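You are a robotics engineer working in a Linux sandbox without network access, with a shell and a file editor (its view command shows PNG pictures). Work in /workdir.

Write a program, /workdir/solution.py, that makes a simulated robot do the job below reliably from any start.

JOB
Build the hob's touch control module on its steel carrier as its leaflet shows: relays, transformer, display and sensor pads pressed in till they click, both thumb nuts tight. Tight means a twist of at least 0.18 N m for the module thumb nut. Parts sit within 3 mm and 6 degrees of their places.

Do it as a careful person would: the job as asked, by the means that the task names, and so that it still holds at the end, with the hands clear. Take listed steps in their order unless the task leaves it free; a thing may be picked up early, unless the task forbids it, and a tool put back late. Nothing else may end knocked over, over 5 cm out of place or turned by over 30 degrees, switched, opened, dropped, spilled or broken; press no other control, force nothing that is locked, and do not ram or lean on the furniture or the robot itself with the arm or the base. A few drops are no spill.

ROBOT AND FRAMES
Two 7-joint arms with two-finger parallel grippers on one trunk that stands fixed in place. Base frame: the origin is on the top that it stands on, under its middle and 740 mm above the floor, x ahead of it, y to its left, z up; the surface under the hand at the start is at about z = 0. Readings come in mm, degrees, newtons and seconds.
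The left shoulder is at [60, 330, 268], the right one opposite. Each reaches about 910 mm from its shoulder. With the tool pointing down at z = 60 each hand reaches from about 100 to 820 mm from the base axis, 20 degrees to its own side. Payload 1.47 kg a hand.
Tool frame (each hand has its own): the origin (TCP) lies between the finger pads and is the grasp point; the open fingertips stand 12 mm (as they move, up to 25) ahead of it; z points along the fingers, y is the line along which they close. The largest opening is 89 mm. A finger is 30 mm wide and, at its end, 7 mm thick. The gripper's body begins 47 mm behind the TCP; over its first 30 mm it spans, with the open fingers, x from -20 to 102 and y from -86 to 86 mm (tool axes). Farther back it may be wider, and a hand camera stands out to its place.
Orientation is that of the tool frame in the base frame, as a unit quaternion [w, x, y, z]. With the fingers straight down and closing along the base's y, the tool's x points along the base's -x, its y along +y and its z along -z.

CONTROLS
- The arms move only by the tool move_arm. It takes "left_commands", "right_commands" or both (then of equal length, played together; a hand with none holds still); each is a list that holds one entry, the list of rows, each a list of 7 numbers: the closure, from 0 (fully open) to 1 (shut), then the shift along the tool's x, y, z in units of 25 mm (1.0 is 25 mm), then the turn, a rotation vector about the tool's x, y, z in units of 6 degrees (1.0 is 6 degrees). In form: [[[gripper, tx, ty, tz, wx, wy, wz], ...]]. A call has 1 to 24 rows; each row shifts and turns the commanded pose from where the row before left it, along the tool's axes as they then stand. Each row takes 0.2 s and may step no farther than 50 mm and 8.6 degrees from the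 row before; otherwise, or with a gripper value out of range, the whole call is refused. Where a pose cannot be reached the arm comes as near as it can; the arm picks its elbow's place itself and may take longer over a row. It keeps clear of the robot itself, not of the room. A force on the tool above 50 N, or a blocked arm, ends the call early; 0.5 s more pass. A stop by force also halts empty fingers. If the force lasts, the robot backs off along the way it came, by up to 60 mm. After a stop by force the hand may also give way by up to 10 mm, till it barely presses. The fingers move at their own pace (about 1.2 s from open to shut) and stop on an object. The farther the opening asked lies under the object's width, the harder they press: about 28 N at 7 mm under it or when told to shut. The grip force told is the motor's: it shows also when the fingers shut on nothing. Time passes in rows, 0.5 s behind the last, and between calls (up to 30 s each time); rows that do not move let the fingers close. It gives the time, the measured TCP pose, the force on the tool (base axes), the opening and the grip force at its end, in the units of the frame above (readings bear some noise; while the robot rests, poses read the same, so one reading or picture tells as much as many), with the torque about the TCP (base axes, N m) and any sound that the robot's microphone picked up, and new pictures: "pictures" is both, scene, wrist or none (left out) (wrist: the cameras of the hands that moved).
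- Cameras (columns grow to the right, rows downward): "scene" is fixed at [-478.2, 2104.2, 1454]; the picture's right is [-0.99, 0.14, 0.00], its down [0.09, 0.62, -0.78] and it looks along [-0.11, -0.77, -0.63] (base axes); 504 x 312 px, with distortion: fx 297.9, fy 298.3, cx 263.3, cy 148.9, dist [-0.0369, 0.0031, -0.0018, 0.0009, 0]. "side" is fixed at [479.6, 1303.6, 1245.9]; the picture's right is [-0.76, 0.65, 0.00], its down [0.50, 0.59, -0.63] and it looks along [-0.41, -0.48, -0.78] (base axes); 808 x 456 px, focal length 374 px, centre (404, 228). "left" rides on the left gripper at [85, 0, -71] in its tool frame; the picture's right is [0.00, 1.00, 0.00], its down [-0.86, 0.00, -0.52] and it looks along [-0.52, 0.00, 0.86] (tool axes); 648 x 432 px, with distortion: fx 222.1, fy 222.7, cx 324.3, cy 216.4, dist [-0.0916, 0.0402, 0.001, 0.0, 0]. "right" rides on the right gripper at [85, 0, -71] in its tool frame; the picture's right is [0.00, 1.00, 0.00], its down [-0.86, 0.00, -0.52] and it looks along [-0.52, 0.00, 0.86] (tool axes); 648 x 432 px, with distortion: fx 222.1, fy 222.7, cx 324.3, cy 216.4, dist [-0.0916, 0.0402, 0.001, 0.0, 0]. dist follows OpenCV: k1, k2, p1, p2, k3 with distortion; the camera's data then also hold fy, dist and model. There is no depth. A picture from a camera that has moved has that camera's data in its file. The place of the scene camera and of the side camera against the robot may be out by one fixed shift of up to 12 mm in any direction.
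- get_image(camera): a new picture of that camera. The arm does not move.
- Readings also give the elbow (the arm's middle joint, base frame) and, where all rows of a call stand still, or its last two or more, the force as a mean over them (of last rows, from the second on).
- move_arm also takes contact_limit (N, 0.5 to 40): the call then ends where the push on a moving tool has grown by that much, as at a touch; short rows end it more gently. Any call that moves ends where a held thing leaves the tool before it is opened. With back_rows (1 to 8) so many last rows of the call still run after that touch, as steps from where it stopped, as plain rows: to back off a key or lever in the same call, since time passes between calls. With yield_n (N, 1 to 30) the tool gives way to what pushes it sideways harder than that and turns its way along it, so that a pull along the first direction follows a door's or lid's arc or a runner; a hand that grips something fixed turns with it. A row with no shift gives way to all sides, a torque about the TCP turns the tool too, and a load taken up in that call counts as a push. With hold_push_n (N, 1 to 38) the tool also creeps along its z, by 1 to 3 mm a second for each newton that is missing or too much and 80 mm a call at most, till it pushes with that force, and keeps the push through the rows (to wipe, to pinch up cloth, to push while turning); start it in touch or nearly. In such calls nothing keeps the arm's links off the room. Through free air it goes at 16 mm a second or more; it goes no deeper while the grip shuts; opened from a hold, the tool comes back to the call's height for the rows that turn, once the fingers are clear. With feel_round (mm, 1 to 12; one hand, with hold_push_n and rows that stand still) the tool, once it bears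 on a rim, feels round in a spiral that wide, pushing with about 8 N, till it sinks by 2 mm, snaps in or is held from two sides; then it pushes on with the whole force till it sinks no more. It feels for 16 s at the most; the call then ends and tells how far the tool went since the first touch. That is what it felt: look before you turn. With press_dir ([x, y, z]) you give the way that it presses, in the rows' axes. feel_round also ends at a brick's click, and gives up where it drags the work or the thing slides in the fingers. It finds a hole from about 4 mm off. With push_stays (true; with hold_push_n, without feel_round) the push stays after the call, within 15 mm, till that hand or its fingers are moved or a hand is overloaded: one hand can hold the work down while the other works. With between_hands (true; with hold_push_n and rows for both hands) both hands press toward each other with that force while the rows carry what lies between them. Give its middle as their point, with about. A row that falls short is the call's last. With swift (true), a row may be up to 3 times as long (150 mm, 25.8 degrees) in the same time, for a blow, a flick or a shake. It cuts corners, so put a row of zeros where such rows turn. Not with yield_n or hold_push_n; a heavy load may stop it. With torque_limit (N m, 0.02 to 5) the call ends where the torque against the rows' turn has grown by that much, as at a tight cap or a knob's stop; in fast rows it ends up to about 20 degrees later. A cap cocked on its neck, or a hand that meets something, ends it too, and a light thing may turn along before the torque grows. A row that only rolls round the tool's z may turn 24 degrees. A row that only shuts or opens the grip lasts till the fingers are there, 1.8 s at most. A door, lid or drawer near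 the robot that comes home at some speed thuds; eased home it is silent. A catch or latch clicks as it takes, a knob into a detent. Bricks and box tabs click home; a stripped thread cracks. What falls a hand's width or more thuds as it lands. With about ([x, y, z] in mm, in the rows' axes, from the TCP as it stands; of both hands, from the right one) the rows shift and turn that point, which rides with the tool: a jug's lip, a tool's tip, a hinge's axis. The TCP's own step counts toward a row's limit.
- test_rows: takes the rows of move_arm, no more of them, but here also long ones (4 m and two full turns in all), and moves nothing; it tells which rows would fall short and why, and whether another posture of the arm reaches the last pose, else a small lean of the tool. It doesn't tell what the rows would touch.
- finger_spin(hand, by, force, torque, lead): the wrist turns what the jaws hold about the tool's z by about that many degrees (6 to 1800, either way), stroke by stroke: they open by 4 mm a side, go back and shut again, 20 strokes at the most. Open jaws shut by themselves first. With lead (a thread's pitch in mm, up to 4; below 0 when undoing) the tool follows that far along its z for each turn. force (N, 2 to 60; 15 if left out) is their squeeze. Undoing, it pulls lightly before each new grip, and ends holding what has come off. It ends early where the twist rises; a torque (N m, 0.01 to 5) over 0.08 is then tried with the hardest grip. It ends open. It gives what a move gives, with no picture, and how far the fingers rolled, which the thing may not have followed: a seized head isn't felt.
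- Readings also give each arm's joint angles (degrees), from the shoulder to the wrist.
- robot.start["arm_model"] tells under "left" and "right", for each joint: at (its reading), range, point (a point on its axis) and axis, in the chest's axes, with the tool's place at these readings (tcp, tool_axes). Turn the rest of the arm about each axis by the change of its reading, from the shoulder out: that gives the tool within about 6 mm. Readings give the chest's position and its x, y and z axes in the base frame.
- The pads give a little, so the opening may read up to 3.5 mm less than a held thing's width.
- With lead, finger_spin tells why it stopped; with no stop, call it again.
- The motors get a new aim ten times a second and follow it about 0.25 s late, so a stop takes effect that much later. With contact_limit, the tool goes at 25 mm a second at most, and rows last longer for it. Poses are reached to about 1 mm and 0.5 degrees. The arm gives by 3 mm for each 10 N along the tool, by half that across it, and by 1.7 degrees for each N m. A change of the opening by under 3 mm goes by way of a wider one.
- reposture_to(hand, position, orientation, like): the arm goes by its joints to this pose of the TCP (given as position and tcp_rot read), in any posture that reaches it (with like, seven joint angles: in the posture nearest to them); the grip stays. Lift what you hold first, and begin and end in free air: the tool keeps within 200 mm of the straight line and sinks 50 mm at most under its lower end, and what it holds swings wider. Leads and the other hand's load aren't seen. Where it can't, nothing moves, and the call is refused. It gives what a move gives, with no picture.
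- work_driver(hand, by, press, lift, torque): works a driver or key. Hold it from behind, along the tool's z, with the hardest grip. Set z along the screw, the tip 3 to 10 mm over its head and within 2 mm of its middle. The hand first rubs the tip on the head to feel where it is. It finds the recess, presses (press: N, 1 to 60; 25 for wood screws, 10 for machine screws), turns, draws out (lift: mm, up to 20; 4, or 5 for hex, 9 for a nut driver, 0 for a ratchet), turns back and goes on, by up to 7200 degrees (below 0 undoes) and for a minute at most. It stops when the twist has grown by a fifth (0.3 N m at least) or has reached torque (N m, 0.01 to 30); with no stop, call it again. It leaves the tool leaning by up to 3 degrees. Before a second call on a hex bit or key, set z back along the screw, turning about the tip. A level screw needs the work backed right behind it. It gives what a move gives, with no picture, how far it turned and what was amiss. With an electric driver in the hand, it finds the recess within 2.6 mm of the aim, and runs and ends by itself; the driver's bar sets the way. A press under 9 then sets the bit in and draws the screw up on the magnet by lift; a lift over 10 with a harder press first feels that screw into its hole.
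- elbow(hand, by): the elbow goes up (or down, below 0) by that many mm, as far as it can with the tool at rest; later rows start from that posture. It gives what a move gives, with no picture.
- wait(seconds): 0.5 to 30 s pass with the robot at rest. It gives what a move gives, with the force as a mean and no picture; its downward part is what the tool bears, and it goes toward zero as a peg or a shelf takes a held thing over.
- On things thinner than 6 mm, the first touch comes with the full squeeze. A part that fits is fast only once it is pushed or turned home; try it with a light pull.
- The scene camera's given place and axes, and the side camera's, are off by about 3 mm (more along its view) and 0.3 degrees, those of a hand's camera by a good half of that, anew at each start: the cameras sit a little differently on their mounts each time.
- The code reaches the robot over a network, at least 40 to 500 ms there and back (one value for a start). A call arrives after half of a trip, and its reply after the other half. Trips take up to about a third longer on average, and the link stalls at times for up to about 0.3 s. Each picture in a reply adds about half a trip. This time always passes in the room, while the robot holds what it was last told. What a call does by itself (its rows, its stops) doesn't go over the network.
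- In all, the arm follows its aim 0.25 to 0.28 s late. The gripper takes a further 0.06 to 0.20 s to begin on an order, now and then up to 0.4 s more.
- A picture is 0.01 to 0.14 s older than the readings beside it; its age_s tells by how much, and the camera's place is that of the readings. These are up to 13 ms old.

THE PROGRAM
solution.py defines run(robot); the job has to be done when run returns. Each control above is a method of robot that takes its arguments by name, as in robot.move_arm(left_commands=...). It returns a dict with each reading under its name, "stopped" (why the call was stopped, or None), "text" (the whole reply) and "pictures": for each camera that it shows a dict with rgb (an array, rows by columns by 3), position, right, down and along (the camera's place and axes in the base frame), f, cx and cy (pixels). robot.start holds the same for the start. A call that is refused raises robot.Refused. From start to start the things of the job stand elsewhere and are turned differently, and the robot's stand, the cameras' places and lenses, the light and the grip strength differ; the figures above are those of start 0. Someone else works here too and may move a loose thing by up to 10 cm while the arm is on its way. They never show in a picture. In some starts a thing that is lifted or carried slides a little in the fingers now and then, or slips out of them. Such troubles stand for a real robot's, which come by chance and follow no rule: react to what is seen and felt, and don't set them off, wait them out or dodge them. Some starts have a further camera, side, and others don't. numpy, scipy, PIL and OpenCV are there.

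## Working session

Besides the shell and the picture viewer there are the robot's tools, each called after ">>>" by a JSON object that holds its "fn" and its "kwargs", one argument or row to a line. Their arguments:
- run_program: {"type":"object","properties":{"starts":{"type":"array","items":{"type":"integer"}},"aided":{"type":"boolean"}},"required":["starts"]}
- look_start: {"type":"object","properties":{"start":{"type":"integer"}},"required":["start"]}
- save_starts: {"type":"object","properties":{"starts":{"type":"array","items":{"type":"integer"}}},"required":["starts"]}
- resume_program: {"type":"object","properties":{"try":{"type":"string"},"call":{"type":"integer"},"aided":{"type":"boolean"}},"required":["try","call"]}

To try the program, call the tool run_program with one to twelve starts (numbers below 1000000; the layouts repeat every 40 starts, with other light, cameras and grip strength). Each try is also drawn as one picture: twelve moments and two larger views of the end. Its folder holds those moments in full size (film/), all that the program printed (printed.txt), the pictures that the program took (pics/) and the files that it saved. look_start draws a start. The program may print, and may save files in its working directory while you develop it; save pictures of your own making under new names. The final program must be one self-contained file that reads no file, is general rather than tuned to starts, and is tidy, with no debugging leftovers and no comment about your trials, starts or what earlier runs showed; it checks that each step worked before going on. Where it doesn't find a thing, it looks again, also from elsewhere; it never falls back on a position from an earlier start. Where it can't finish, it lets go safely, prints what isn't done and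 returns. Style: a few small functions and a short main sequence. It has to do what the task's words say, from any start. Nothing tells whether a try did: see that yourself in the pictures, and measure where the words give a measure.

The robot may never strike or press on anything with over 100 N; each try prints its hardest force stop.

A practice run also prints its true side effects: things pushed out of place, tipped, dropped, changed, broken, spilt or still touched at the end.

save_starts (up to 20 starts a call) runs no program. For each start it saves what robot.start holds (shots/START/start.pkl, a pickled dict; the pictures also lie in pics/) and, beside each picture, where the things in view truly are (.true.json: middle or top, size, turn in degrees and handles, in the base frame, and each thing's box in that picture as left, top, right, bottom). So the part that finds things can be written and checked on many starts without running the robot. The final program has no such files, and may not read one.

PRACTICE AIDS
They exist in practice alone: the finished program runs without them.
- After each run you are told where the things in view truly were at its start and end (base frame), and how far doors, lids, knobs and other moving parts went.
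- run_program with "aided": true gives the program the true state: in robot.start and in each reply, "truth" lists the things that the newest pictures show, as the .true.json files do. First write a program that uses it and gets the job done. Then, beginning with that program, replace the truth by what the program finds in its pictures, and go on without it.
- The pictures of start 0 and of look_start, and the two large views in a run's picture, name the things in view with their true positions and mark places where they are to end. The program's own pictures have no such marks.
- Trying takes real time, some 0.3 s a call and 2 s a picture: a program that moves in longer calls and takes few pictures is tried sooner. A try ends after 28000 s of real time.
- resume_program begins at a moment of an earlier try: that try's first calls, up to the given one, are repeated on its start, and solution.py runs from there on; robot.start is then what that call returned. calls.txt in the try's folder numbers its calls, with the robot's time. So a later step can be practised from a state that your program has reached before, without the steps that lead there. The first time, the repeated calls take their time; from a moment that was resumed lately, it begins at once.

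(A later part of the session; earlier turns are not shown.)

```bash
cd /workdir; ls src dev runs | head -120; wc -l src/*.py; cat src/c_arm.py
```

```text
dev:
__pycache__
alltruth.py
around.sh
base.py
build.py
calib1.py
cfg.json
collect.py
dims.py
ed.py
edge.py
evalparts.py
exp.py
hooks.py
kin.py
ld.py
lg.sh
mont.py
perc.py
plan.py
room.py
seat.py
seats.py
showpk.py
slips.py
vis.py
why.py
x.py
xs.py

runs:
002_start1
004_start0
005_start0
006_start0
007_start0
008_start0
009_start0
010_start0
011_start0
012_start0
013_start0
014_start0
015_start0
016_start0
017_start0
018_start0
019_start0
020_start0
021_start0
022_start0
023_start0
024_start0
025_start0
026_start0
027_start0
028_start23
028_start28
028_start36
029_start1
030_start0
030_start13
030_start18
030_start2
030_start27
030_start28
030_start36
030_start8
031_start0
031_start18
032_start0
032_start16
032_start18
032_start2
032_start27
032_start28
032_start3
032_start30
032_start35
032_start36
032_start38
032_start4
033_start4
034_start4
035_start3
036_start4
037_start4
038_start4
039_start1
039_start10
039_start11
039_start14
039_start25
039_start29
039_start3
039_start31
039_start32
039_start37
039_start7
039_start9
040_start37
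041_start29
042_start11
042_start29
042_start7
042_start9
043_start1
043_start10
043_start11
043_start29
043_start31
043_start32
043_start37
043_start4
043_start5
043_start6
043_start7
043_start9
044_start10
   89 src/a_geometry.py
  129 src/b_hand.py
  230 src/c_arm.py
  218 src/d_view.py
  132 src/e_kinds.py
  178 src/f_find.py
  192 src/g_cell.py
  196 src/h_grip.py
  141 src/i_build.py
 1505 total
# ---------------------------------------------------------------- moving an arm

TRAVEL_HEIGHT = 92
RESTS = {"left": (-80, 30, 0, 40, 0, 80, 0), "right": (80, -5, -70, 50, 0, 90, 0)}


def backed(tool, rise):
    """The pose drawn back by that height: in the plane of the fingers, and toward the side to which the hand leans."""
    way = UP - .6 * tool[:3, 2] * (1, 1, 0)
    way -= tool[:3, 1] * (way @ tool[:3, 1])
    return pose(rise * way / way[2]) @ tool


def above(tool, gap, load=()):
    """The pose drawn back till the hand and its load are at the height of travel."""
    lowest = apply(tool, [*hand_points(round(gap), 100), *load])[:, 2].min()
    return backed(tool, max(0, TRAVEL_HEIGHT + 6 - lowest))


class Arm:
    def __init__(self, cell, name):
        self.cell, self.name = cell, name
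        self.chain = Chain(cell.robot.start, name)
        self.rest, self.aim, self.grip = np.array(RESTS[name], float), self.pose, 0.0
        self.held, self.source, self.clicked, self.parked, self.setbacks = None, None, False, False, 0
        self.mount, self.offsets = np.zeros(6), []

    def read(self, key):
        return np.array(self.cell.reply[f"{self.name}_{key}"], float)

    @property
    def pose(self):
        return pose(self.read("position"), Rotation.from_quat(np.roll(self.read("tcp_rot"), -1)).as_matrix())

    @property
    def joints(self):
        return self.read("joint angles")

    @property
    def gap(self):
        return float(self.read("finger_gap"))

    @property
    def load(self):
        """The corners of what the hand holds, in the tool's frame."""
        return apply(self.held.pose, self.held.kind.corners) if self.held else np.zeros((0, 3))

    @property
    def extent(self):
        return np.vstack([self.load, (0, 0, fingertip(self.gap))])

    @property
    def other(self):
        return next(arm for arm in self.cell.arms if arm is not self)

    def rest_from(self, tool):
        """A posture out of the way, with the shoulder turned so that it leaves room for the other wrist at that pose."""
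        rests = np.vstack([self.rest, RESTS[self.name] + np.outer((0, 15, 30, 45, 60), (-1, 0, 1, 0, 0, 0, 0))])
        middles, radii = self.chain.balls(rests, WIDEST)
        gaps = (norm(middles - apply(tool, (0, 0, -220)), axis=-1) - radii).min(1)
        return rests[np.argmax(np.minimum(gaps, 130))]

    def clearance(self, postures, other_posture):
        """How far the arm stays from the room and from the robot itself."""
        middles, radii = self.chain.balls(postures, self.gap)
        others = np.broadcast_to(self.other.chain.balls(other_posture[None], WIDEST)[0], middles.shape)

        def apart(mine, theirs, among):
            gaps = norm(middles[:, mine, None] - among[:, None, theirs], axis=-1) - radii[mine, None] - radii[theirs]
            return gaps.min((1, 2))

        room = np.minimum((self.cell.room.clearance(middles) - radii)[:, 6:].min(1) - 8,
                          (middles[..., 2] - radii)[:, 12:22].min(1) - 80)
        return room, np.minimum(apart(np.s_[12:], np.s_[:], others), apart(np.s_[20:], np.s_[:12], middles)) - 26

    def plan(self, *tools):
        """Postures for the first pose from which the others can be reached too, with their costs, the best first."""
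        postures, good = self.chain.inverse(tools[0], np.vstack([self.chain.guesses(tools[0]), self.joints]))
        first = postures = (postures[good] + 180) % 360 - 180
        strain, rest = np.zeros(len(first)), self.other.rest_from(tools[-1])
        for tool in tools:
            if len(first) == 0:
                return []
            postures, reached = self.chain.inverse(tool, postures)
            (room, body), slack = self.clearance(postures, rest), self.chain.slack(postures)
            elbow = self.chain.forward(postures)[2][:, 3, 2]
            strain = np.maximum(strain, np.maximum(0, 40 - room) / 10 + np.maximum(0, 20 - body) / 6
                                + np.maximum(0, 25 - slack) / 6 + (600 - elbow) / 100
                                + np.abs(postures[:, 4]) / 100 + np.abs(postures[:, 2]) / 200)
            good = reached & (room > 0) & (body > 0) & (slack > 4)
            first, postures, strain = first[good], postures[good], strain[good]
        return sorted(zip(strain + np.abs(first - self.joints).sum(1) / 500, first), key=lambda plan: plan[0])

    def cost(self, *tools):
        return min((cost for cost, _ in self.plan(*tools)), default=np.inf)

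    def margins(self, postures):
        """By how much the arm, the hand and its load keep clear of everything, each with its margin taken off."""
        place, turn = self.chain.forward(postures)[:2]
        hand = place[:, None] + np.vstack([hand_points(round(self.gap), 100), self.load]) @ turn.transpose(0, 2, 1)
        room, body = self.clearance(postures, self.other.joints)
        return np.stack([room - 10, body - 4, self.cell.room.clearance(hand).min(1) - 20,
                         hand[..., 2].min(1) - TRAVEL_HEIGHT], 1)

    def ways(self, end):
        """Series of postures that lead to the given one through free air, the direct one first."""
        start, chance = self.joints, np.random.default_rng(0)
        least = np.minimum(self.margins(np.array([start, end])).min(0) - 2, 0)
        for spread in np.linspace(0, 40, 300):
            between = start + (end - start) * chance.uniform(.2, .8) + chance.normal(size=7) * spread
            way = [start, between, end] if spread else [start, end]
            postures = np.vstack([np.linspace(a, b, 25) for a, b in zip(way, way[1:])])
            if self.chain.slack(between[None])[0] > 3 and all(
                    (self.margins(some) >= least).all() for some in (postures[4::8], postures)):
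                yield way

    def legs(self, start, end):
        """Cuts a move of the joints into legs on which the tool keeps near the straight line."""
        places = self.chain.forward(np.linspace(start, end, 15))[0]
        bulge = norm(places - np.linspace(places[0], places[-1], 15), axis=1).max()
        if bulge < 130 and places[:, 2].min() > min(places[0, 2], places[-1, 2]) - 30:
            return [end]
        return self.legs(start, (start + end) / 2) + self.legs((start + end) / 2, end)

    def heed(self, reply, aim):
        """Takes in the reply to a call that was to end at that pose. Tells whether it got there without a stop."""
        self.cell.reply, stop = reply, reply["stopped"]
        self.aim, self.parked = self.pose if stop or aim is None else aim, False
        self.clicked |= "heard: snap" in reply["text"]
        if stop and "left the tool" in stop:
            self.held = None
            raise Trouble(f"a part has slipped out of the {self.name} hand")
        return not stop

    def reposture(self, posture):
        place, turn = (values[0] for values in self.chain.forward(posture[None])[:2])
        quaternion = np.roll(Rotation.from_matrix(turn).as_quat(), 1)
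        if not self.heed(self.cell.robot.reposture_to(hand=self.name, position=place.tolist(), orientation=quaternion.tolist(),
                                                      like=posture.tolist()), pose(place, turn)):
            raise Trouble(f"the {self.name} arm was stopped on its way")

    def swing(self, posture):
        """Goes to a posture by the joints. Tells whether there was a way."""
        for attempt in range(2):
            way = next(islice(self.ways(posture), attempt, None), None)
            try:
                for start, end in zip(way or (), (way or ())[1:]):
                    for leg in self.legs(start, end):
                        self.reposture(leg)
                return way is not None
            except self.cell.robot.Refused:
                continue
        return False

    def park(self, rest):
        if not (self.parked and (rest == self.rest).all() or self.swing(rest)):
            raise Trouble(f"the {self.name} arm found no way to its rest")
        self.parked, self.rest = True, rest

    def travel(self, tool, *then):
        """Goes to a pose in free air, in a posture that suits the poses that are to follow. Tells whether it could."""
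        self.other.park(self.other.rest_from([tool, *then][-1]))
        tried = []
        for _, posture in self.plan(tool, *then):
            if len(tried) < 4 and all(np.abs(posture - other).max() > 20 for other in tried):
                if self.swing(posture):
                    return True
                tried.append(posture)
        return False

    def approach(self, tool, *then):
        """Goes to free air above a pose. Tells whether it could, and the pose is in reach from there."""
        if not self.travel(above(tool, self.gap, self.load), tool, *then):
            return False
        return "every row is in reach" in self.cell.robot.test_rows(**self.commands(self.rows(tool, 30)))["text"]

    def commands(self, rows):
        return {f"{self.name}_commands": [[[self.grip, *map(float, row)] for row in rows]]}

    def rows(self, tool, step):
        """Rows that lead straight to a pose."""
        shift, twist = tool[:3, 3] - self.aim[:3, 3], spin_vector(self.aim[:3, :3].T @ tool[:3, :3])
        count = min(int(max(norm(shift) / step, norm(twist) / 8)) + 1, 23)
        return [np.r_[(self.aim[:3, :3] @ spin(twist * row / count)).T @ shift / 25, twist / 6] / count
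                for row in range(count)] + [np.zeros(6)]

    def play(self, rows, aim, **options):
        return self.heed(self.cell.robot.move_arm(**self.commands(rows), **options), aim)

    def move(self, tool, step=30, **options):
        """Goes straight to a pose. Tells whether it got there without a stop."""
        return self.play(self.rows(tool, step), tool, **options)

    def lower(self, by, limit):
        """Goes straight down till it touches something. Tells whether it went all the way."""
        return self.move(raised(self.aim, -by), 4, contact_limit=limit)

    def settle(self, tool):
        """Goes to a pose nearby, and makes up for what the arm then lacks."""
        for _ in range(4):
            if np.abs(apply(tool, self.extent) - apply(self.pose, self.extent))[:, :2].max() < .35:
                return
            if not self.move(tool @ inv(self.pose) @ self.aim, 6, contact_limit=8):
                raise Trouble(f"the {self.name} hand met something")

    def jaws(self, gap):
        self.grip = float(np.clip(1 - gap / WIDEST, 0, 1))
        self.play([np.zeros(6)], self.aim)

    def press(self, force, **options):
        self.play(np.zeros((4, 6)), None, hold_push_n=force, **options)

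    def lift(self):
        """Goes straight up, till the hand and its load are above everything on the table."""
        tool = above(self.aim, self.gap, self.load)
        return tool[2, 3] < self.aim[2, 3] + 2 or self.move(tool)

    def view(self):
        """The picture that came with the last reply."""
        picture = self.cell.reply["pictures"][self.name]
        given = pose(picture["position"], np.stack([picture[axis] for axis in ("right", "down", "along")], 1))
        given[:3, :3] = Rotation.from_matrix(given[:3, :3]).as_matrix()
        self.offsets.append((given @ inv(CAMERA) - self.pose)[:3, 3])
        return View(picture, pose(-np.mean(self.offsets, 0)) @ given @ inv(CAMERA), self.gap, self.mount)

    def look(self):
        self.play([np.zeros(6)], self.aim, pictures="wrist")
        return self.view()
```

```bash
cd /workdir; cat src/g_cell.py src/h_grip.py
```

```text
# ---------------------------------------------------------------- looking around

def viewpoint(point, yaw, lean, height, slant):
    """The tool's pose at that height from which the camera sees the point at that angle from the vertical."""
    turn = pointing_down(yaw, lean)
    eye = turn @ CAMERA[:3, 3]
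    back = (height + eye[2] - point[2]) * np.tan(np.radians(slant))
    return pose((*(point - spin((0, 0, yaw)) @ (back, 0, 0) - eye)[:2], height), turn)


def angle_between(a, b):
    return np.degrees(np.arccos(np.clip(a @ b / norm(a) / norm(b), -1, 1)))


class Cell:
    """The robot and what it knows of its table."""

    def __init__(self, robot):
        self.robot, self.reply = robot, robot.start
        self.arms = [Arm(self, name) for name in ("left", "right")]
        self.room = measure_room([arm.view() for arm in self.arms])
        self.fixtures = [Thing(OVERHANG, pose()), Thing(FOOT, pose()), *(Thing(COLUMN, pose(arm.chain.base)) for arm in self.arms)]
        self.origin, self.fitted, self.plates, self.parts = pose(), [(CARRIER, pose())], {}, []
        self.leans, self.untouched = cycle((20, 30, 12)), None

    @property
    def module(self):
        return [Thing(kind, self.origin @ seat) for kind, seat in self.fitted]

    @property
    def deck(self):
        """The kind and the seat of the module's uppermost plate."""
        return [(kind, seat) for kind, seat in self.fitted if kind in (CARRIER, *BOARDS)][-1]

    @property
    def furniture(self):
        """The big things that loose parts are not expected on."""
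        return [*self.fixtures, *self.module, *(plate for plate in self.plates.values() if plate.kind is not MAT)]

    def relief(self, margin, without=None):
        things = *self.fixtures, *self.module, *self.plates.values(), *self.parts
        return Relief([thing for thing in things if thing is not without and thing.kind is not OVERHANG], margin)

    def neighbours(self, part):
        return [other for other in self.parts if other is not part and norm(other.middle - part.middle) < 80]

    def forget(self, thing):
        self.parts = [part for part in self.parts if part is not thing]
        self.plates.pop(thing.kind, None)

    def align(self, views, held=(), **options):
        """Corrects the module's place from its uppermost plate. Tells whether that was where it was expected."""
        kind, seat = self.deck
        upper = [thing for thing in self.module if thing.pose[2, 3] > seat[2, 3] + 1]
        frame, share = fit(views, self.origin @ seat, kind.outlines, (3, 3, 0, 0, 0, 1.5), WIDE_SEARCH,
                           blockers=[*upper, *held, *self.plates.values()], **options)
        if share > .35:
            self.origin = frame @ inv(seat)
        return share > .35

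    def viewpoints(self, point, yaws, styles, arms=None):
        """Feasible ways to look at a point, as (cost, arm, tool). A style is lean, height and slant."""
        relief, hand, options = self.relief(14), hand_points(WIDEST, 15), []
        for (rank, style), yaw in product(enumerate(styles), yaws):
            tool = viewpoint(point, yaw, *style)
            rise = max(0, 20 - relief.clearance(apply(tool, hand)))
            tool = viewpoint(point, yaw, style[0], style[1] + rise, style[2])
            eye = apply(tool, CAMERA[:3, 3])
            if (rise < 70 and self.room.clearance(apply(tool, hand)).min() > 15
                    and all(hidden(eye, thing.pose, thing.solids[-1:], drum(30, 0, point), 0).mean() < .3 for thing in self.fixtures)):
                options += [(arm.cost(tool) + rank + rise / 40, arm, tool) for arm in arms or self.arms]
        return [option for option in options if option[0] < np.inf]

    def look_from(self, options, count, views=(), point=None):
        """Adds views from the cheapest of the options; with a point, from all round it."""
        def drawback(option):
            cost, arm, tool = option
            way = None if point is None else (apply(tool, CAMERA[:3, 3]) - point)[:2]
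            crowding = 0 if point is None else sum(
                max(angle - 130, 115 - angle) / 22 for angle in (angle_between(way, (view.eye - point)[:2]) for view in views))
            return cost + crowding + 1.5 * arm.parked

        views, options, count = list(views), list(options), count + len(views)
        while options and len(views) < count:
            _, arm, tool = options.pop(np.argmin([drawback(option) for option in options]))
            if arm.gap < WIDEST - 5:
                arm.jaws(WIDEST)
            if arm.travel(above(tool, WIDEST), tool):
                if arm.move(tool):
                    views.append(arm.look())
                arm.lift()
        return views

    def look_round(self, point, styles=((-10, 140, 35), (10, 160, 20)), arms=None, views=()):
        return self.look_from(self.viewpoints(point, ALL_ROUND, styles, arms), 3, views, point)

    def overlook(self):
        """Views of the whole table from above, each time from elsewhere."""
        views, style = [], (next(self.leans), 215, 10)
        for row, y in enumerate(np.linspace(430, self.room.wall + 170, int((260 - self.room.wall) / 220) + 2)):
            for x in (self.room.front - 140, 160 if abs(y) < 190 else 230)[::(-1) ** row]:
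                options = self.viewpoints(np.array((x, y, 0)), range(0, 360, 45), [style], [self.arms[int(y < -20)]])
                views = self.look_from(options, 1, views)
        return views

    def survey(self):
        """Finds everything on the table."""
        low, high, (deck, seat) = (-50, self.room.wall), (self.room.front, 700), self.deck
        views = self.overlook()

        def plate(kind, *levels):
            if found := find_plate(views, kind, levels, low, high):
                return found
            raise Trouble(f"the {kind.name} is not to be seen")

        self.origin = plate(deck, seat[2, 3]).pose @ inv(seat)
        for arm in self.arms[::-1]:
            if not arm.mount.any() and not self.align(self.look_round(self.module[0].middle, arms=[arm]), calibrate=True):
                arm.mount[:] = 0
                raise Trouble("the carrier is not where it was seen")
        self.plates |= {board: plate(board, RACK_TOP, 0, MAT_TOP, CARRIER_TOP, 50) for board in BOARDS if board not in dict(self.fitted)}
        if mat := find_plate(views, MAT, [0], low, high):
            self.plates[MAT] = mat
        if RACK not in self.plates:
            first, second = (self.plates[board].pose for board in BOARDS)
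            self.plates[RACK] = Thing(RACK, flat(*(first + second)[:2, 3] / 2, 0, yaw_of(first)))
        self.parts = [guesses[0][1] for guesses in find_parts(views, self.room, low, (high[0], 480), self.furniture, .75)]
        if self.untouched is None:
            self.untouched = [part.middle for part in self.parts]

    def examine(self, point):
        """Looks closely at what is there and at its neighbours. Gives the part nearest to the point, if any."""
        point, views = np.r_[point[:2], 12], []
        for _ in range(2):
            views = self.look_round(point, [(-10, 62, 35), (0, 110, 20), (-20, 80, 55), (-10, 150, 42)], views=views)
            if not views:
                return None
            found = find_parts(views, self.room, point - 70, point + 70, self.furniture, .8)
            found.sort(key=lambda guesses: norm(guesses[0][1].middle - point))
            near = [guesses[0][1] for guesses in found if norm(guesses[0][1].middle - point) < 55]
            self.parts = near + [part for part in self.parts if norm(part.middle - point) > 45
                                 and all(norm(part.middle - other.middle) > 15 for other in near)]
            if not near or norm(near[0].middle - point) > 25 or not near[0].kind.widths:
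                return None
            self.parts[0], share, lead = sharpen(views, found[0], near[1:])
            if share > .55 and lead > .08:
                break
        self.parts[0] = self.which_way_up(self.parts[0], views)
        return self.parts[0]

    def which_way_up(self, part, views):
        """The twin of the part that bears its mark. Takes further views of faces that may hold it."""
        twins = [part.turned(twin) for twin in part.kind.twins]
        for twin in twins * bool(part.kind.mark):
            face = twin.pose[:3, :3] @ twin.kind.mark[0]
            if max(marked(views, other) or 0 for other in twins) < 1 and abs(face[2]) < .6 and all(
                    facing(twin, view.eye) < .7 for view in views):
                yaws = np.degrees(np.arctan2(-face[1], -face[0])) + np.array([0, -20, 20])
                views += self.look_from(self.viewpoints(twin.middle, yaws, [(-20, 55, 55), (-10, 62, 42)]), 1)
        return max(twins, key=lambda twin: belief(views, twin) + .08 * twin.pose[2, 2])

    def find_part(self, kind):
        """A loose part of that kind, seen from close by; by choice one that has been moved already, else an upright one.

        Where none was made out, it looks at other things too.
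        """
        for doubt in (0, 0, 1, 2):
            places = [(int(part.kind is not kind) + int(part.kind.colour not in (kind.colour, is_not_blue)),
                       any(norm(part.middle - place) < 15 for place in self.untouched),
                       tilt_of(part.pose) % 180 > 5, part.middle) for part in self.parts]
            for unlikeness, *_, place in sorted(places, key=lambda place: place[:3]):
                part = self.examine(place) if unlikeness <= doubt else None
                if part and part.kind is kind:
                    return part
                if not part and not unlikeness and not doubt:
                    break
            self.survey()
        raise Lost(f"no {kind.name} is to be found")

    def find_board(self, kind):
        """A board, seen from close by. One that has been dropped need not lie level."""
        board = self.plates[kind]
        views = self.look_round(board.middle)
        fits = [fit(views, board.pose, kind.outlines, (3, 3, 0, 0, 0, 1.5), WIDE_SEARCH)]
        if views and fits[0][1] < .6:
            planes = np.vstack([tangents(view, opened(view.where(kind.colour), 3), view.clear, board.middle, 170) for view in views])
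            fits += [fit(views, guess.turned(twin).pose, kind.outlines, 3, WIDE_SEARCH)
                     for _, guess, _ in between_planes(kind, planes) if tilt_of(guess.pose) < 60 for twin in kind.twins]
        board.pose, share = max(fits, key=lambda result: result[1])
        if share < .35:
            raise Trouble(f"the {kind.name} is not where it was seen")
        return board
# ---------------------------------------------------------------- taking things up and standing them upright

OPENING, HOVER, UPRIGHT = 11, 34, 4
LEANS = (0, -6, -12, -20, -35, 10, 25, 35, 45, 52, 60)


def grip_pose(kind, yaw, lean, offset, depth):
    """The tool's pose in a part's frame. The middle of its waist lies that far aside and that deep between the fingers."""
    return pose((0, 0, np.mean(kind.waist)), pointing_down(yaw, lean)) @ pose((-offset, 0, depth - fingertip(kind.widths[yaw])))


class Clearance:
    """Tells how well the open hand fits among the things on the table."""

    def __init__(self, cell, without):
        self.room, self.tight, self.wide = cell.room, cell.relief(2, without), cell.relief(7, without)

    def cost(self, tool, width):
        if self.tight.clearance(apply(tool, hand_points(width + OPENING, 15))) < 0:
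            return np.inf
        hand = apply(tool, hand_points(width + OPENING, 4))
        way = np.vstack([apply(backed(tool, rise), hand_points(width + OPENING, 15)) for rise in (0, 30, 60, 90)])
        if self.tight.clearance(hand) < .5 or (room := self.room.clearance(way).min()) < 4:
            return np.inf
        return 2 * (self.wide.clearance(hand) < 0) + max(0, 12 - room)


def seat_poses(cell, arm, part, seat, grip, width):
    """Ways to bring a part held so to its seat, the best first: (cost, the tool's poses through a stroke that turns it)."""
    kind, clearance, load, options = part.kind, Clearance(cell, part), apply(inv(grip), part.kind.corners), []
    for stroke in (90, 60, 45, 30) if kind is NUT else (0,):
        for turn in kind.turns:
            tools = [cell.origin @ seat @ flat(0, 0, 0, turn - roll) @ grip for roll in np.unique(np.linspace(0, stroke, 4))]
            cost = max(clearance.cost(tool, width) for tool in tools) + 3 * (kind is RELAY and turn > 0) - stroke / 10
            if cost < np.inf and (reach := arm.cost(above(tools[0], width, load), *tools)) < np.inf:
                options.append((cost + reach, tools))
        if options:
            break
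    return sorted(options, key=lambda option: option[0])


def take_for_seat(cell, part, seat, hold):
    """Takes a part so that it can be fitted. Gives the arm, or None if there is no such grip."""
    kind, clearance, options, seating = part.kind, Clearance(cell, part), [], {}
    for (yaw, width), arm in product(kind.widths.items(), cell.arms):
        grip, key = grip_pose(kind, yaw, 0, *hold), (arm, 0 if kind.is_round else yaw)
        cost = clearance.cost(part.pose @ grip, width) + 2 * (width != kind.widths[0])
        if cost < np.inf and key not in seating:
            seating[key] = min((extra for extra, _ in seat_poses(cell, arm, part, seat, grip, width)), default=np.inf)
        if cost + seating.get(key, 0) < np.inf:
            cost += seating[key] + arm.cost(backed(part.pose @ grip, 80), part.pose @ grip) + arm.parked + 3 * arm.setbacks
            options.append((cost, arm, grip, width))
    for cost, arm, grip, width in sorted(options, key=lambda option: option[0])[:6]:
        if cost < np.inf and take(cell, arm, part, grip, width):
            return arm
    return None


def take(cell, arm, part, grip, width):
    """Picks a part up, after a last look at it. Tells whether the arm could get there."""
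    arm.jaws(width + OPENING)
    if not arm.approach(part.pose @ grip):
        return False
    if not arm.move(backed(part.pose @ grip, HOVER), 25, contact_limit=10):
        raise Trouble(f"something stands in the way to the {part.kind.name}")
    yaw_slack = 0 if part.kind.is_round and tilt_of(part.pose) < UPRIGHT else 3
    part.pose, share = fit([arm.look()], part.pose, part.kind.outlines, (2, 2, 0, 0, 0, yaw_slack), blockers=cell.neighbours(part))
    if share < .35:
        raise Trouble(f"the {part.kind.name} is no longer where it was")
    tool = part.pose @ grip
    cell.untouched = [place for place in cell.untouched if norm(place - part.middle) > 15]
    arm.settle(backed(tool, HOVER))
    if not arm.move(tool @ inv(backed(tool, HOVER)) @ arm.aim, 5, contact_limit=5) and arm.pose[2, 3] > tool[2, 3] + 2:
        raise Trouble(f"the fingers met something at the {part.kind.name}")
    arm.jaws(0)
    if not width - 5 < arm.gap < width + 3:
        raise Trouble(f"the {part.kind.name} was missed")
    view, place = arm.look(), inv(arm.pose) @ part.pose
    place = pose((0, -apply(place, part.kind.middle)[1], 0)) @ place
    place = fit([view], view.tool @ place, part.kind.outlines, (1.5, 1.5, 0, 0, 0, yaw_slack), blockers=cell.neighbours(part))[0]
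    arm.held, arm.source = Thing(part.kind, inv(view.tool) @ place), arm.pose
    cell.forget(part)
    if not (arm.move(backed(arm.aim, HOVER), 12) and arm.lift()):
        raise Trouble(f"the {part.kind.name} did not come up")
    return True


def let_go(arm):
    """Opens the hand, draws it up, and gives what it held."""
    thing = Thing(arm.held.kind, arm.pose @ arm.held.pose)
    arm.jaws(arm.gap + OPENING)
    arm.held = None
    arm.move(backed(arm.aim, HOVER), 15)
    arm.lift()
    return thing


def set_down(cell, arm, tool):
    """Lays down what the hand holds, from above that pose."""
    if not arm.move(raised(tool, 12), 25, contact_limit=8):
        raise Trouble(f"there is no room for the {arm.held.kind.name}")
    arm.lower(15, 2)
    thing = let_go(arm)
    if thing.kind in BOARDS:
        cell.plates[thing.kind] = thing
    else:
        cell.parts.append(thing)
    return thing


def handlings(part):
    """Ways to grip a part and to lay it down nearer to upright: (cost, grip, width, the tool's pose at the origin)."""
    kind = part.kind
    waist = np.outer(np.linspace(*kind.waist, 21), UP)
    for twin, (yaw, width) in product(kind.twins[:1] if kind.mark else kind.twins, kind.widths.items()):
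        frame = part.turned(twin).pose
        ahead, aside, up = spin((0, 0, -yaw)) @ frame[2, :3]
        shifts = (0, -12, 12) if kind is DISPLAY and width < 20 else (0,)
        for lean, shift, offset, depth in product(LEANS, shifts, (0, -5, 5, -10, 10), (6, 4, 2.5, 0)):
            relative = (np.degrees(np.arctan2(ahead, up)) + lean + 90) % 360 - 90
            grip = grip_pose(kind, yaw, relative, offset, depth)
            across, _, along = apply(inv(grip), waist).T
            held = ((np.abs(across) < 14) & (along < fingertip(width) - 1.9)).mean() * np.ptp(kind.waist)
            grip = pose((shift, 0, 0)) @ grip
            for most, goal in product((60, 68, 76), (-90, 0, 90, 180, 270)):
                release = np.clip(relative - goal, min(lean, -20), most)
                rest = abs(relative - goal - release)
                if abs(aside) < .5 and held > 1.5 and rest < (14 if kind is SPACER else 24) and (most == 60 or release > most - 8):
                    tool = pose(turn=pointing_down(0, release))
                    corners = apply(tool @ inv(grip), kind.corners)
                    drop = max(0, corners[:, 2].min() - apply(tool, hand_points(width + OPENING, 100))[:, 2].min())
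                    if drop < 3:
                        cost = (rest / 6 + 9 - 9 * np.cos(np.radians(goal)) + abs(lean) / 25 + 15 / held + 4 / (depth + 1) + abs(offset) / 8
                                + abs(shift) / 8 + abs(aside) * 5 + drop)
                        yield cost, inv(part.pose) @ frame @ grip, width, pose(
                            (*-corners.mean(0)[:2], drop - corners[:, 2].min())) @ tool


def level_handlings(board):
    """Ways to grip a board somewhere along its edges and to lay it down level, as those above."""
    for (yaw, width), offset in product(board.kind.widths.items(), range(-100, 101, 20)):
        grip = grip_pose(board.kind, yaw, 0, offset, 3.4)
        yield abs(offset) / 15, grip, width, flat(0, 0, 0, -yaw) @ grip


def free_places(cell, arm, part, grip, width, tool):
    """The tool's pose, taken to level places on the table with room all round; first those that suit both arms."""
    relief, wide, options = cell.relief(9, part), cell.relief(18, part), []
    spots = chart((170, cell.room.wall + 130), (cell.room.front - 70, 260), 0, 20).reshape(-1, 3)
    around = relief.under(spots[:, None] + np.vstack([drum(size, 0) for size in (0, 25, 50, 70)]))
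    spots[:, 2] = around[:, 0]
    good = (np.ptp(around, axis=1) == 0) & (around[:, 0] <= (CARRIER_TOP if part.kind in BOARDS else MAT_TOP))
    good &= np.min([norm(spots - each.chain.base, axis=1) for each in cell.arms], 0) > 205
    footprint = apply(tool @ inv(grip), skin(part.kind.corners, 15)) * (1, 1, 0)
    whole = np.vstack([footprint, apply(tool, hand_points(width + OPENING, 8))])
    for spot, yaw in np.random.default_rng(0).permutation(np.array([*product(np.flatnonzero(good), ANY_TURN)]).reshape(-1, 2)):
        frame = flat(*spots[spot], yaw)
        points = apply(frame, whole)
        if min(relief.clearance(points), wide.clearance(apply(frame, footprint))) > -.5 and cell.room.clearance(points).min() > 20:
            if (cost := arm.cost(backed(frame @ tool, 95), frame @ tool)) < np.inf:
                cost += min(9, *(arm.other.cost(frame @ pose((0, 0, 25), pointing_down(turn))) for turn in (0, 180))) / 2
            options.append((cost, frame @ tool))
            if len(options) > 150 or sum(cost < np.inf for cost, _ in options) > 11:
                break
    return [tool for cost, tool in sorted(options, key=lambda option: option[0]) if cost < np.inf]


def reachable_handlings(cell, part):
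    """The handlings for which there is room and reach, three at most for each way of holding the hand."""
    def crowding(grip):
        return max(0, *(130 - norm(((part.pose @ grip)[:3, 3] - arm.chain.base)[:2]) for arm in cell.arms)) / 4

    clearance, tried = Clearance(cell, part), Counter()
    every, most = (level_handlings(part), np.inf) if part.kind in BOARDS else (handlings(part), 3)
    for cost, grip, width, release in sorted(every, key=lambda handling: handling[0] + crowding(handling[1])):
        tool = part.pose @ grip
        way = tuple(np.round(tool[:3, :3].ravel(), 2))
        if tried[way] < most and (extra := clearance.cost(tool, width)) < np.inf:
            tried[way] += 1
            for arm in cell.arms:
                if (reach := arm.cost(backed(tool, 90), tool)) < np.inf:
                    yield cost + crowding(grip) + extra + reach / 2, arm, grip, width, release


def stand_in_the_open(cell, part):
    """Moves a part to a free place and turns it upright, or at least nearer to it. Gives the part; None if it cannot."""
    options = reachable_handlings(cell, part)
    for _ in range(4):
        for _, arm, grip, width, release in sorted(islice(options, 8), key=lambda option: option[0])[:5]:
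            places = free_places(cell, arm, part, grip, width, release)
            if places and take(cell, arm, part, grip, width):
                for tool in places:
                    if arm.approach(tool):
                        return set_down(cell, arm, tool)
                raise Trouble(f"no free place for the {part.kind.name} is in reach")
    return None
```

```bash
cd /workdir; cat src/i_build.py
```

```text
# ---------------------------------------------------------------- building the module

STEPS = [(POWER_BOARD, 0, 24), *((RELAY, x, 27) for x in RELAY_PLACES), (TRANSFORMER, 60, 27),
         *((SPACER, x, 27) for x in STUDS), (TOUCH_BOARD, 0, 57), *((NUT, x, 60) for x in STUDS),
         (DISPLAY, 18, 61), *((PAD, x, 60) for x in PAD_PLACES)]
TWIST = .25


def fetch(cell, kind, seat):
    """Gets a part of that kind into a hand, upright. Gives the arm."""
    part = cell.find_board(kind) if kind in BOARDS else cell.find_part(kind)
    for _ in range(6):
        for hold in kind.holds:
            if (kind in BOARDS or tilt_of(part.pose) < UPRIGHT) and (arm := take_for_seat(cell, part, seat, hold)):
                return arm
        if not (moved := stand_in_the_open(cell, part)):
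            raise Trouble(f"there is no way to grip the {kind.name}")
        part = cell.find_board(kind) if kind in BOARDS else cell.examine(moved.middle)
        if not part or part.kind is not kind:
            raise Trouble(f"the {kind.name} did not stay where it was laid")
    raise Trouble(f"the {kind.name} will not stand upright")


def check_hold(arm, view):
    """Follows the part where it has slid along the fingers, and makes sure that it is still held."""
    kind, slack = arm.held.kind, (2, 0, 2, 0, 2, 0) if arm.held.kind in BOARDS else (0, 0, 3, 0, 0, 0)
    fits = [fit([view], raised(view.tool @ arm.held.pose, -slide), kind.outlines, slack, axes=view.tool[:3, :3])
            for slide in (0, 3, 6)]
    frame, share = max(fits, key=lambda result: result[1])
    arm.held.pose = inv(view.tool) @ frame
    if share < .3 or arm.gap < 5:
        raise Trouble(f"the {kind.name} is no longer held as it was")


def line_up(cell, arm, seat):
    """Brings the held part to just above whatever takes it in.

    Gives the tool's pose at the seat, the height of that rim, and how far the hand can roll there.
    """
    kind = arm.held.kind
    options = seat_poses(cell, arm, arm.held, seat, inv(arm.held.pose), round(arm.gap))
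    tools = next((tools for _, tools in options if arm.approach(*tools)), None)
    if tools is None:
        raise Trouble(f"the seat of the {kind.name} is out of reach")
    tool, stroke = tools[0], round(angle_between(tools[0][:3, 0], tools[-1][:3, 0]))
    rim = -Relief(cell.module, 2).clearance(apply(cell.origin @ seat, skin(kind.corners * (1, 1, 0), 3)))
    seat, views = inv(cell.origin) @ tool @ arm.held.pose, []
    for height in (rim + 30, rim + 7):
        if not arm.move(raised(tool, height), 25, contact_limit=8):
            raise Trouble(f"something stands in the way of the {kind.name}")
        views.append(arm.look())
        check_hold(arm, views[-1])
        if kind not in BOARDS and not cell.align(views, [Thing(kind, view.tool @ arm.held.pose) for view in views]):
            raise Trouble("the module is not where it was")
        tool = cell.origin @ seat @ inv(arm.held.pose)
    arm.settle(raised(tool, rim + 4))
    return tool, rim, stroke


def push_home(arm, tool, rim):
    """Lowers the part into its seat, feels for the way in where it sticks, and presses it till it clicks or bears."""
    def short():
        return arm.pose[2, 3] - tool[2, 3]

    kind, arm.clicked = arm.held.kind, False
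    arm.lower(short() + 2, 3)
    if short() > rim - 1.5 and kind is not PAD and not arm.clicked:
        arm.press(10 if kind in CLICKING else 6, feel_round=4)
    if kind in CLICKING:
        for force in (6, 9, 12, 16, 22):
            if not arm.clicked and (short() < 2 or force < 12):
                arm.press(force)
        return arm.clicked
    for limit in (5, 8, 12):
        if short() > (7.5 if kind is NUT else .5) and short() < rim - 1.5:
            arm.lower(short() + 2, limit)
    return short() < (9 if kind is NUT else 4) and arm.gap > kind.widths[0] - 6


def tighten(cell, arm, seat, stroke):
    """Spins the nut, stroke by stroke, till it is tight. Tells whether it is, and has run down its thread before."""
    start = raised(arm.pose, (cell.origin @ seat @ grip_pose(NUT, 0, 0, 0, 3))[2, 3] - arm.pose[2, 3])
    for turned in range(0, 4000, stroke):
        arm.grip = 1 - (NUT.widths[0] + OPENING) / WIDEST
        if not arm.heed(cell.robot.finger_spin(hand=arm.name, by=stroke, force=15, torque=TWIST, lead=1), None):
            return "torque asked for" in cell.reply["stopped"] and turned > 1400
        arm.move(start)
    return False


def install(cell, kind, seat):
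    if kind in BOARDS and not cell.align(cell.look_round(cell.module[0].middle)):
        raise Trouble("the module is not where it was")
    arm = fetch(cell, kind, seat)
    arm.setbacks += 1
    tool, rim, stroke = line_up(cell, arm, seat)
    if not push_home(arm, tool, rim):
        raise Trouble(f"the {kind.name} did not go in")
    fast = kind is not NUT or tighten(cell, arm, seat, stroke)
    let_go(arm)
    if not fast:
        raise Lost("a thumb nut does not run down tight")
    cell.fitted.append((kind, seat))
    arm.setbacks = arm.other.setbacks = 0


def clear_hands(cell):
    """Lays what a hand still holds back where it was taken, and raises the hands."""
    for arm in cell.arms:
        if arm.held and arm.gap < 5:
            arm.held = None
        if not arm.held and not arm.parked:
            arm.jaws(arm.gap + 4)
        arm.lift()
        if arm.held and arm.approach(arm.source):
            set_down(cell, arm, arm.source)


def install_with_care(cell, kind, seat):
    for attempt in range(6):
        try:
            clear_hands(cell)
            if attempt or RACK not in cell.plates:
                cell.survey()
            return install(cell, kind, seat)
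        except (Trouble, cell.robot.Refused) as trouble:
            print(f"Trying again: {trouble}.")
    raise Lost(f"the {kind.name} could not be fitted")


def run(robot):
    cell = Cell(robot)
    try:
        for kind, x, z in STEPS:
            install_with_care(cell, kind, flat(x, 0, z))
    except Lost as reason:
        print(f"Giving up: {reason}. Not fitted:", ", ".join(kind.name for kind, _, _ in STEPS[len(cell.fitted) - 1:]))
    with suppress(Trouble, robot.Refused):
        clear_hands(cell)
        for arm in cell.arms:
            arm.park(arm.rest)
```

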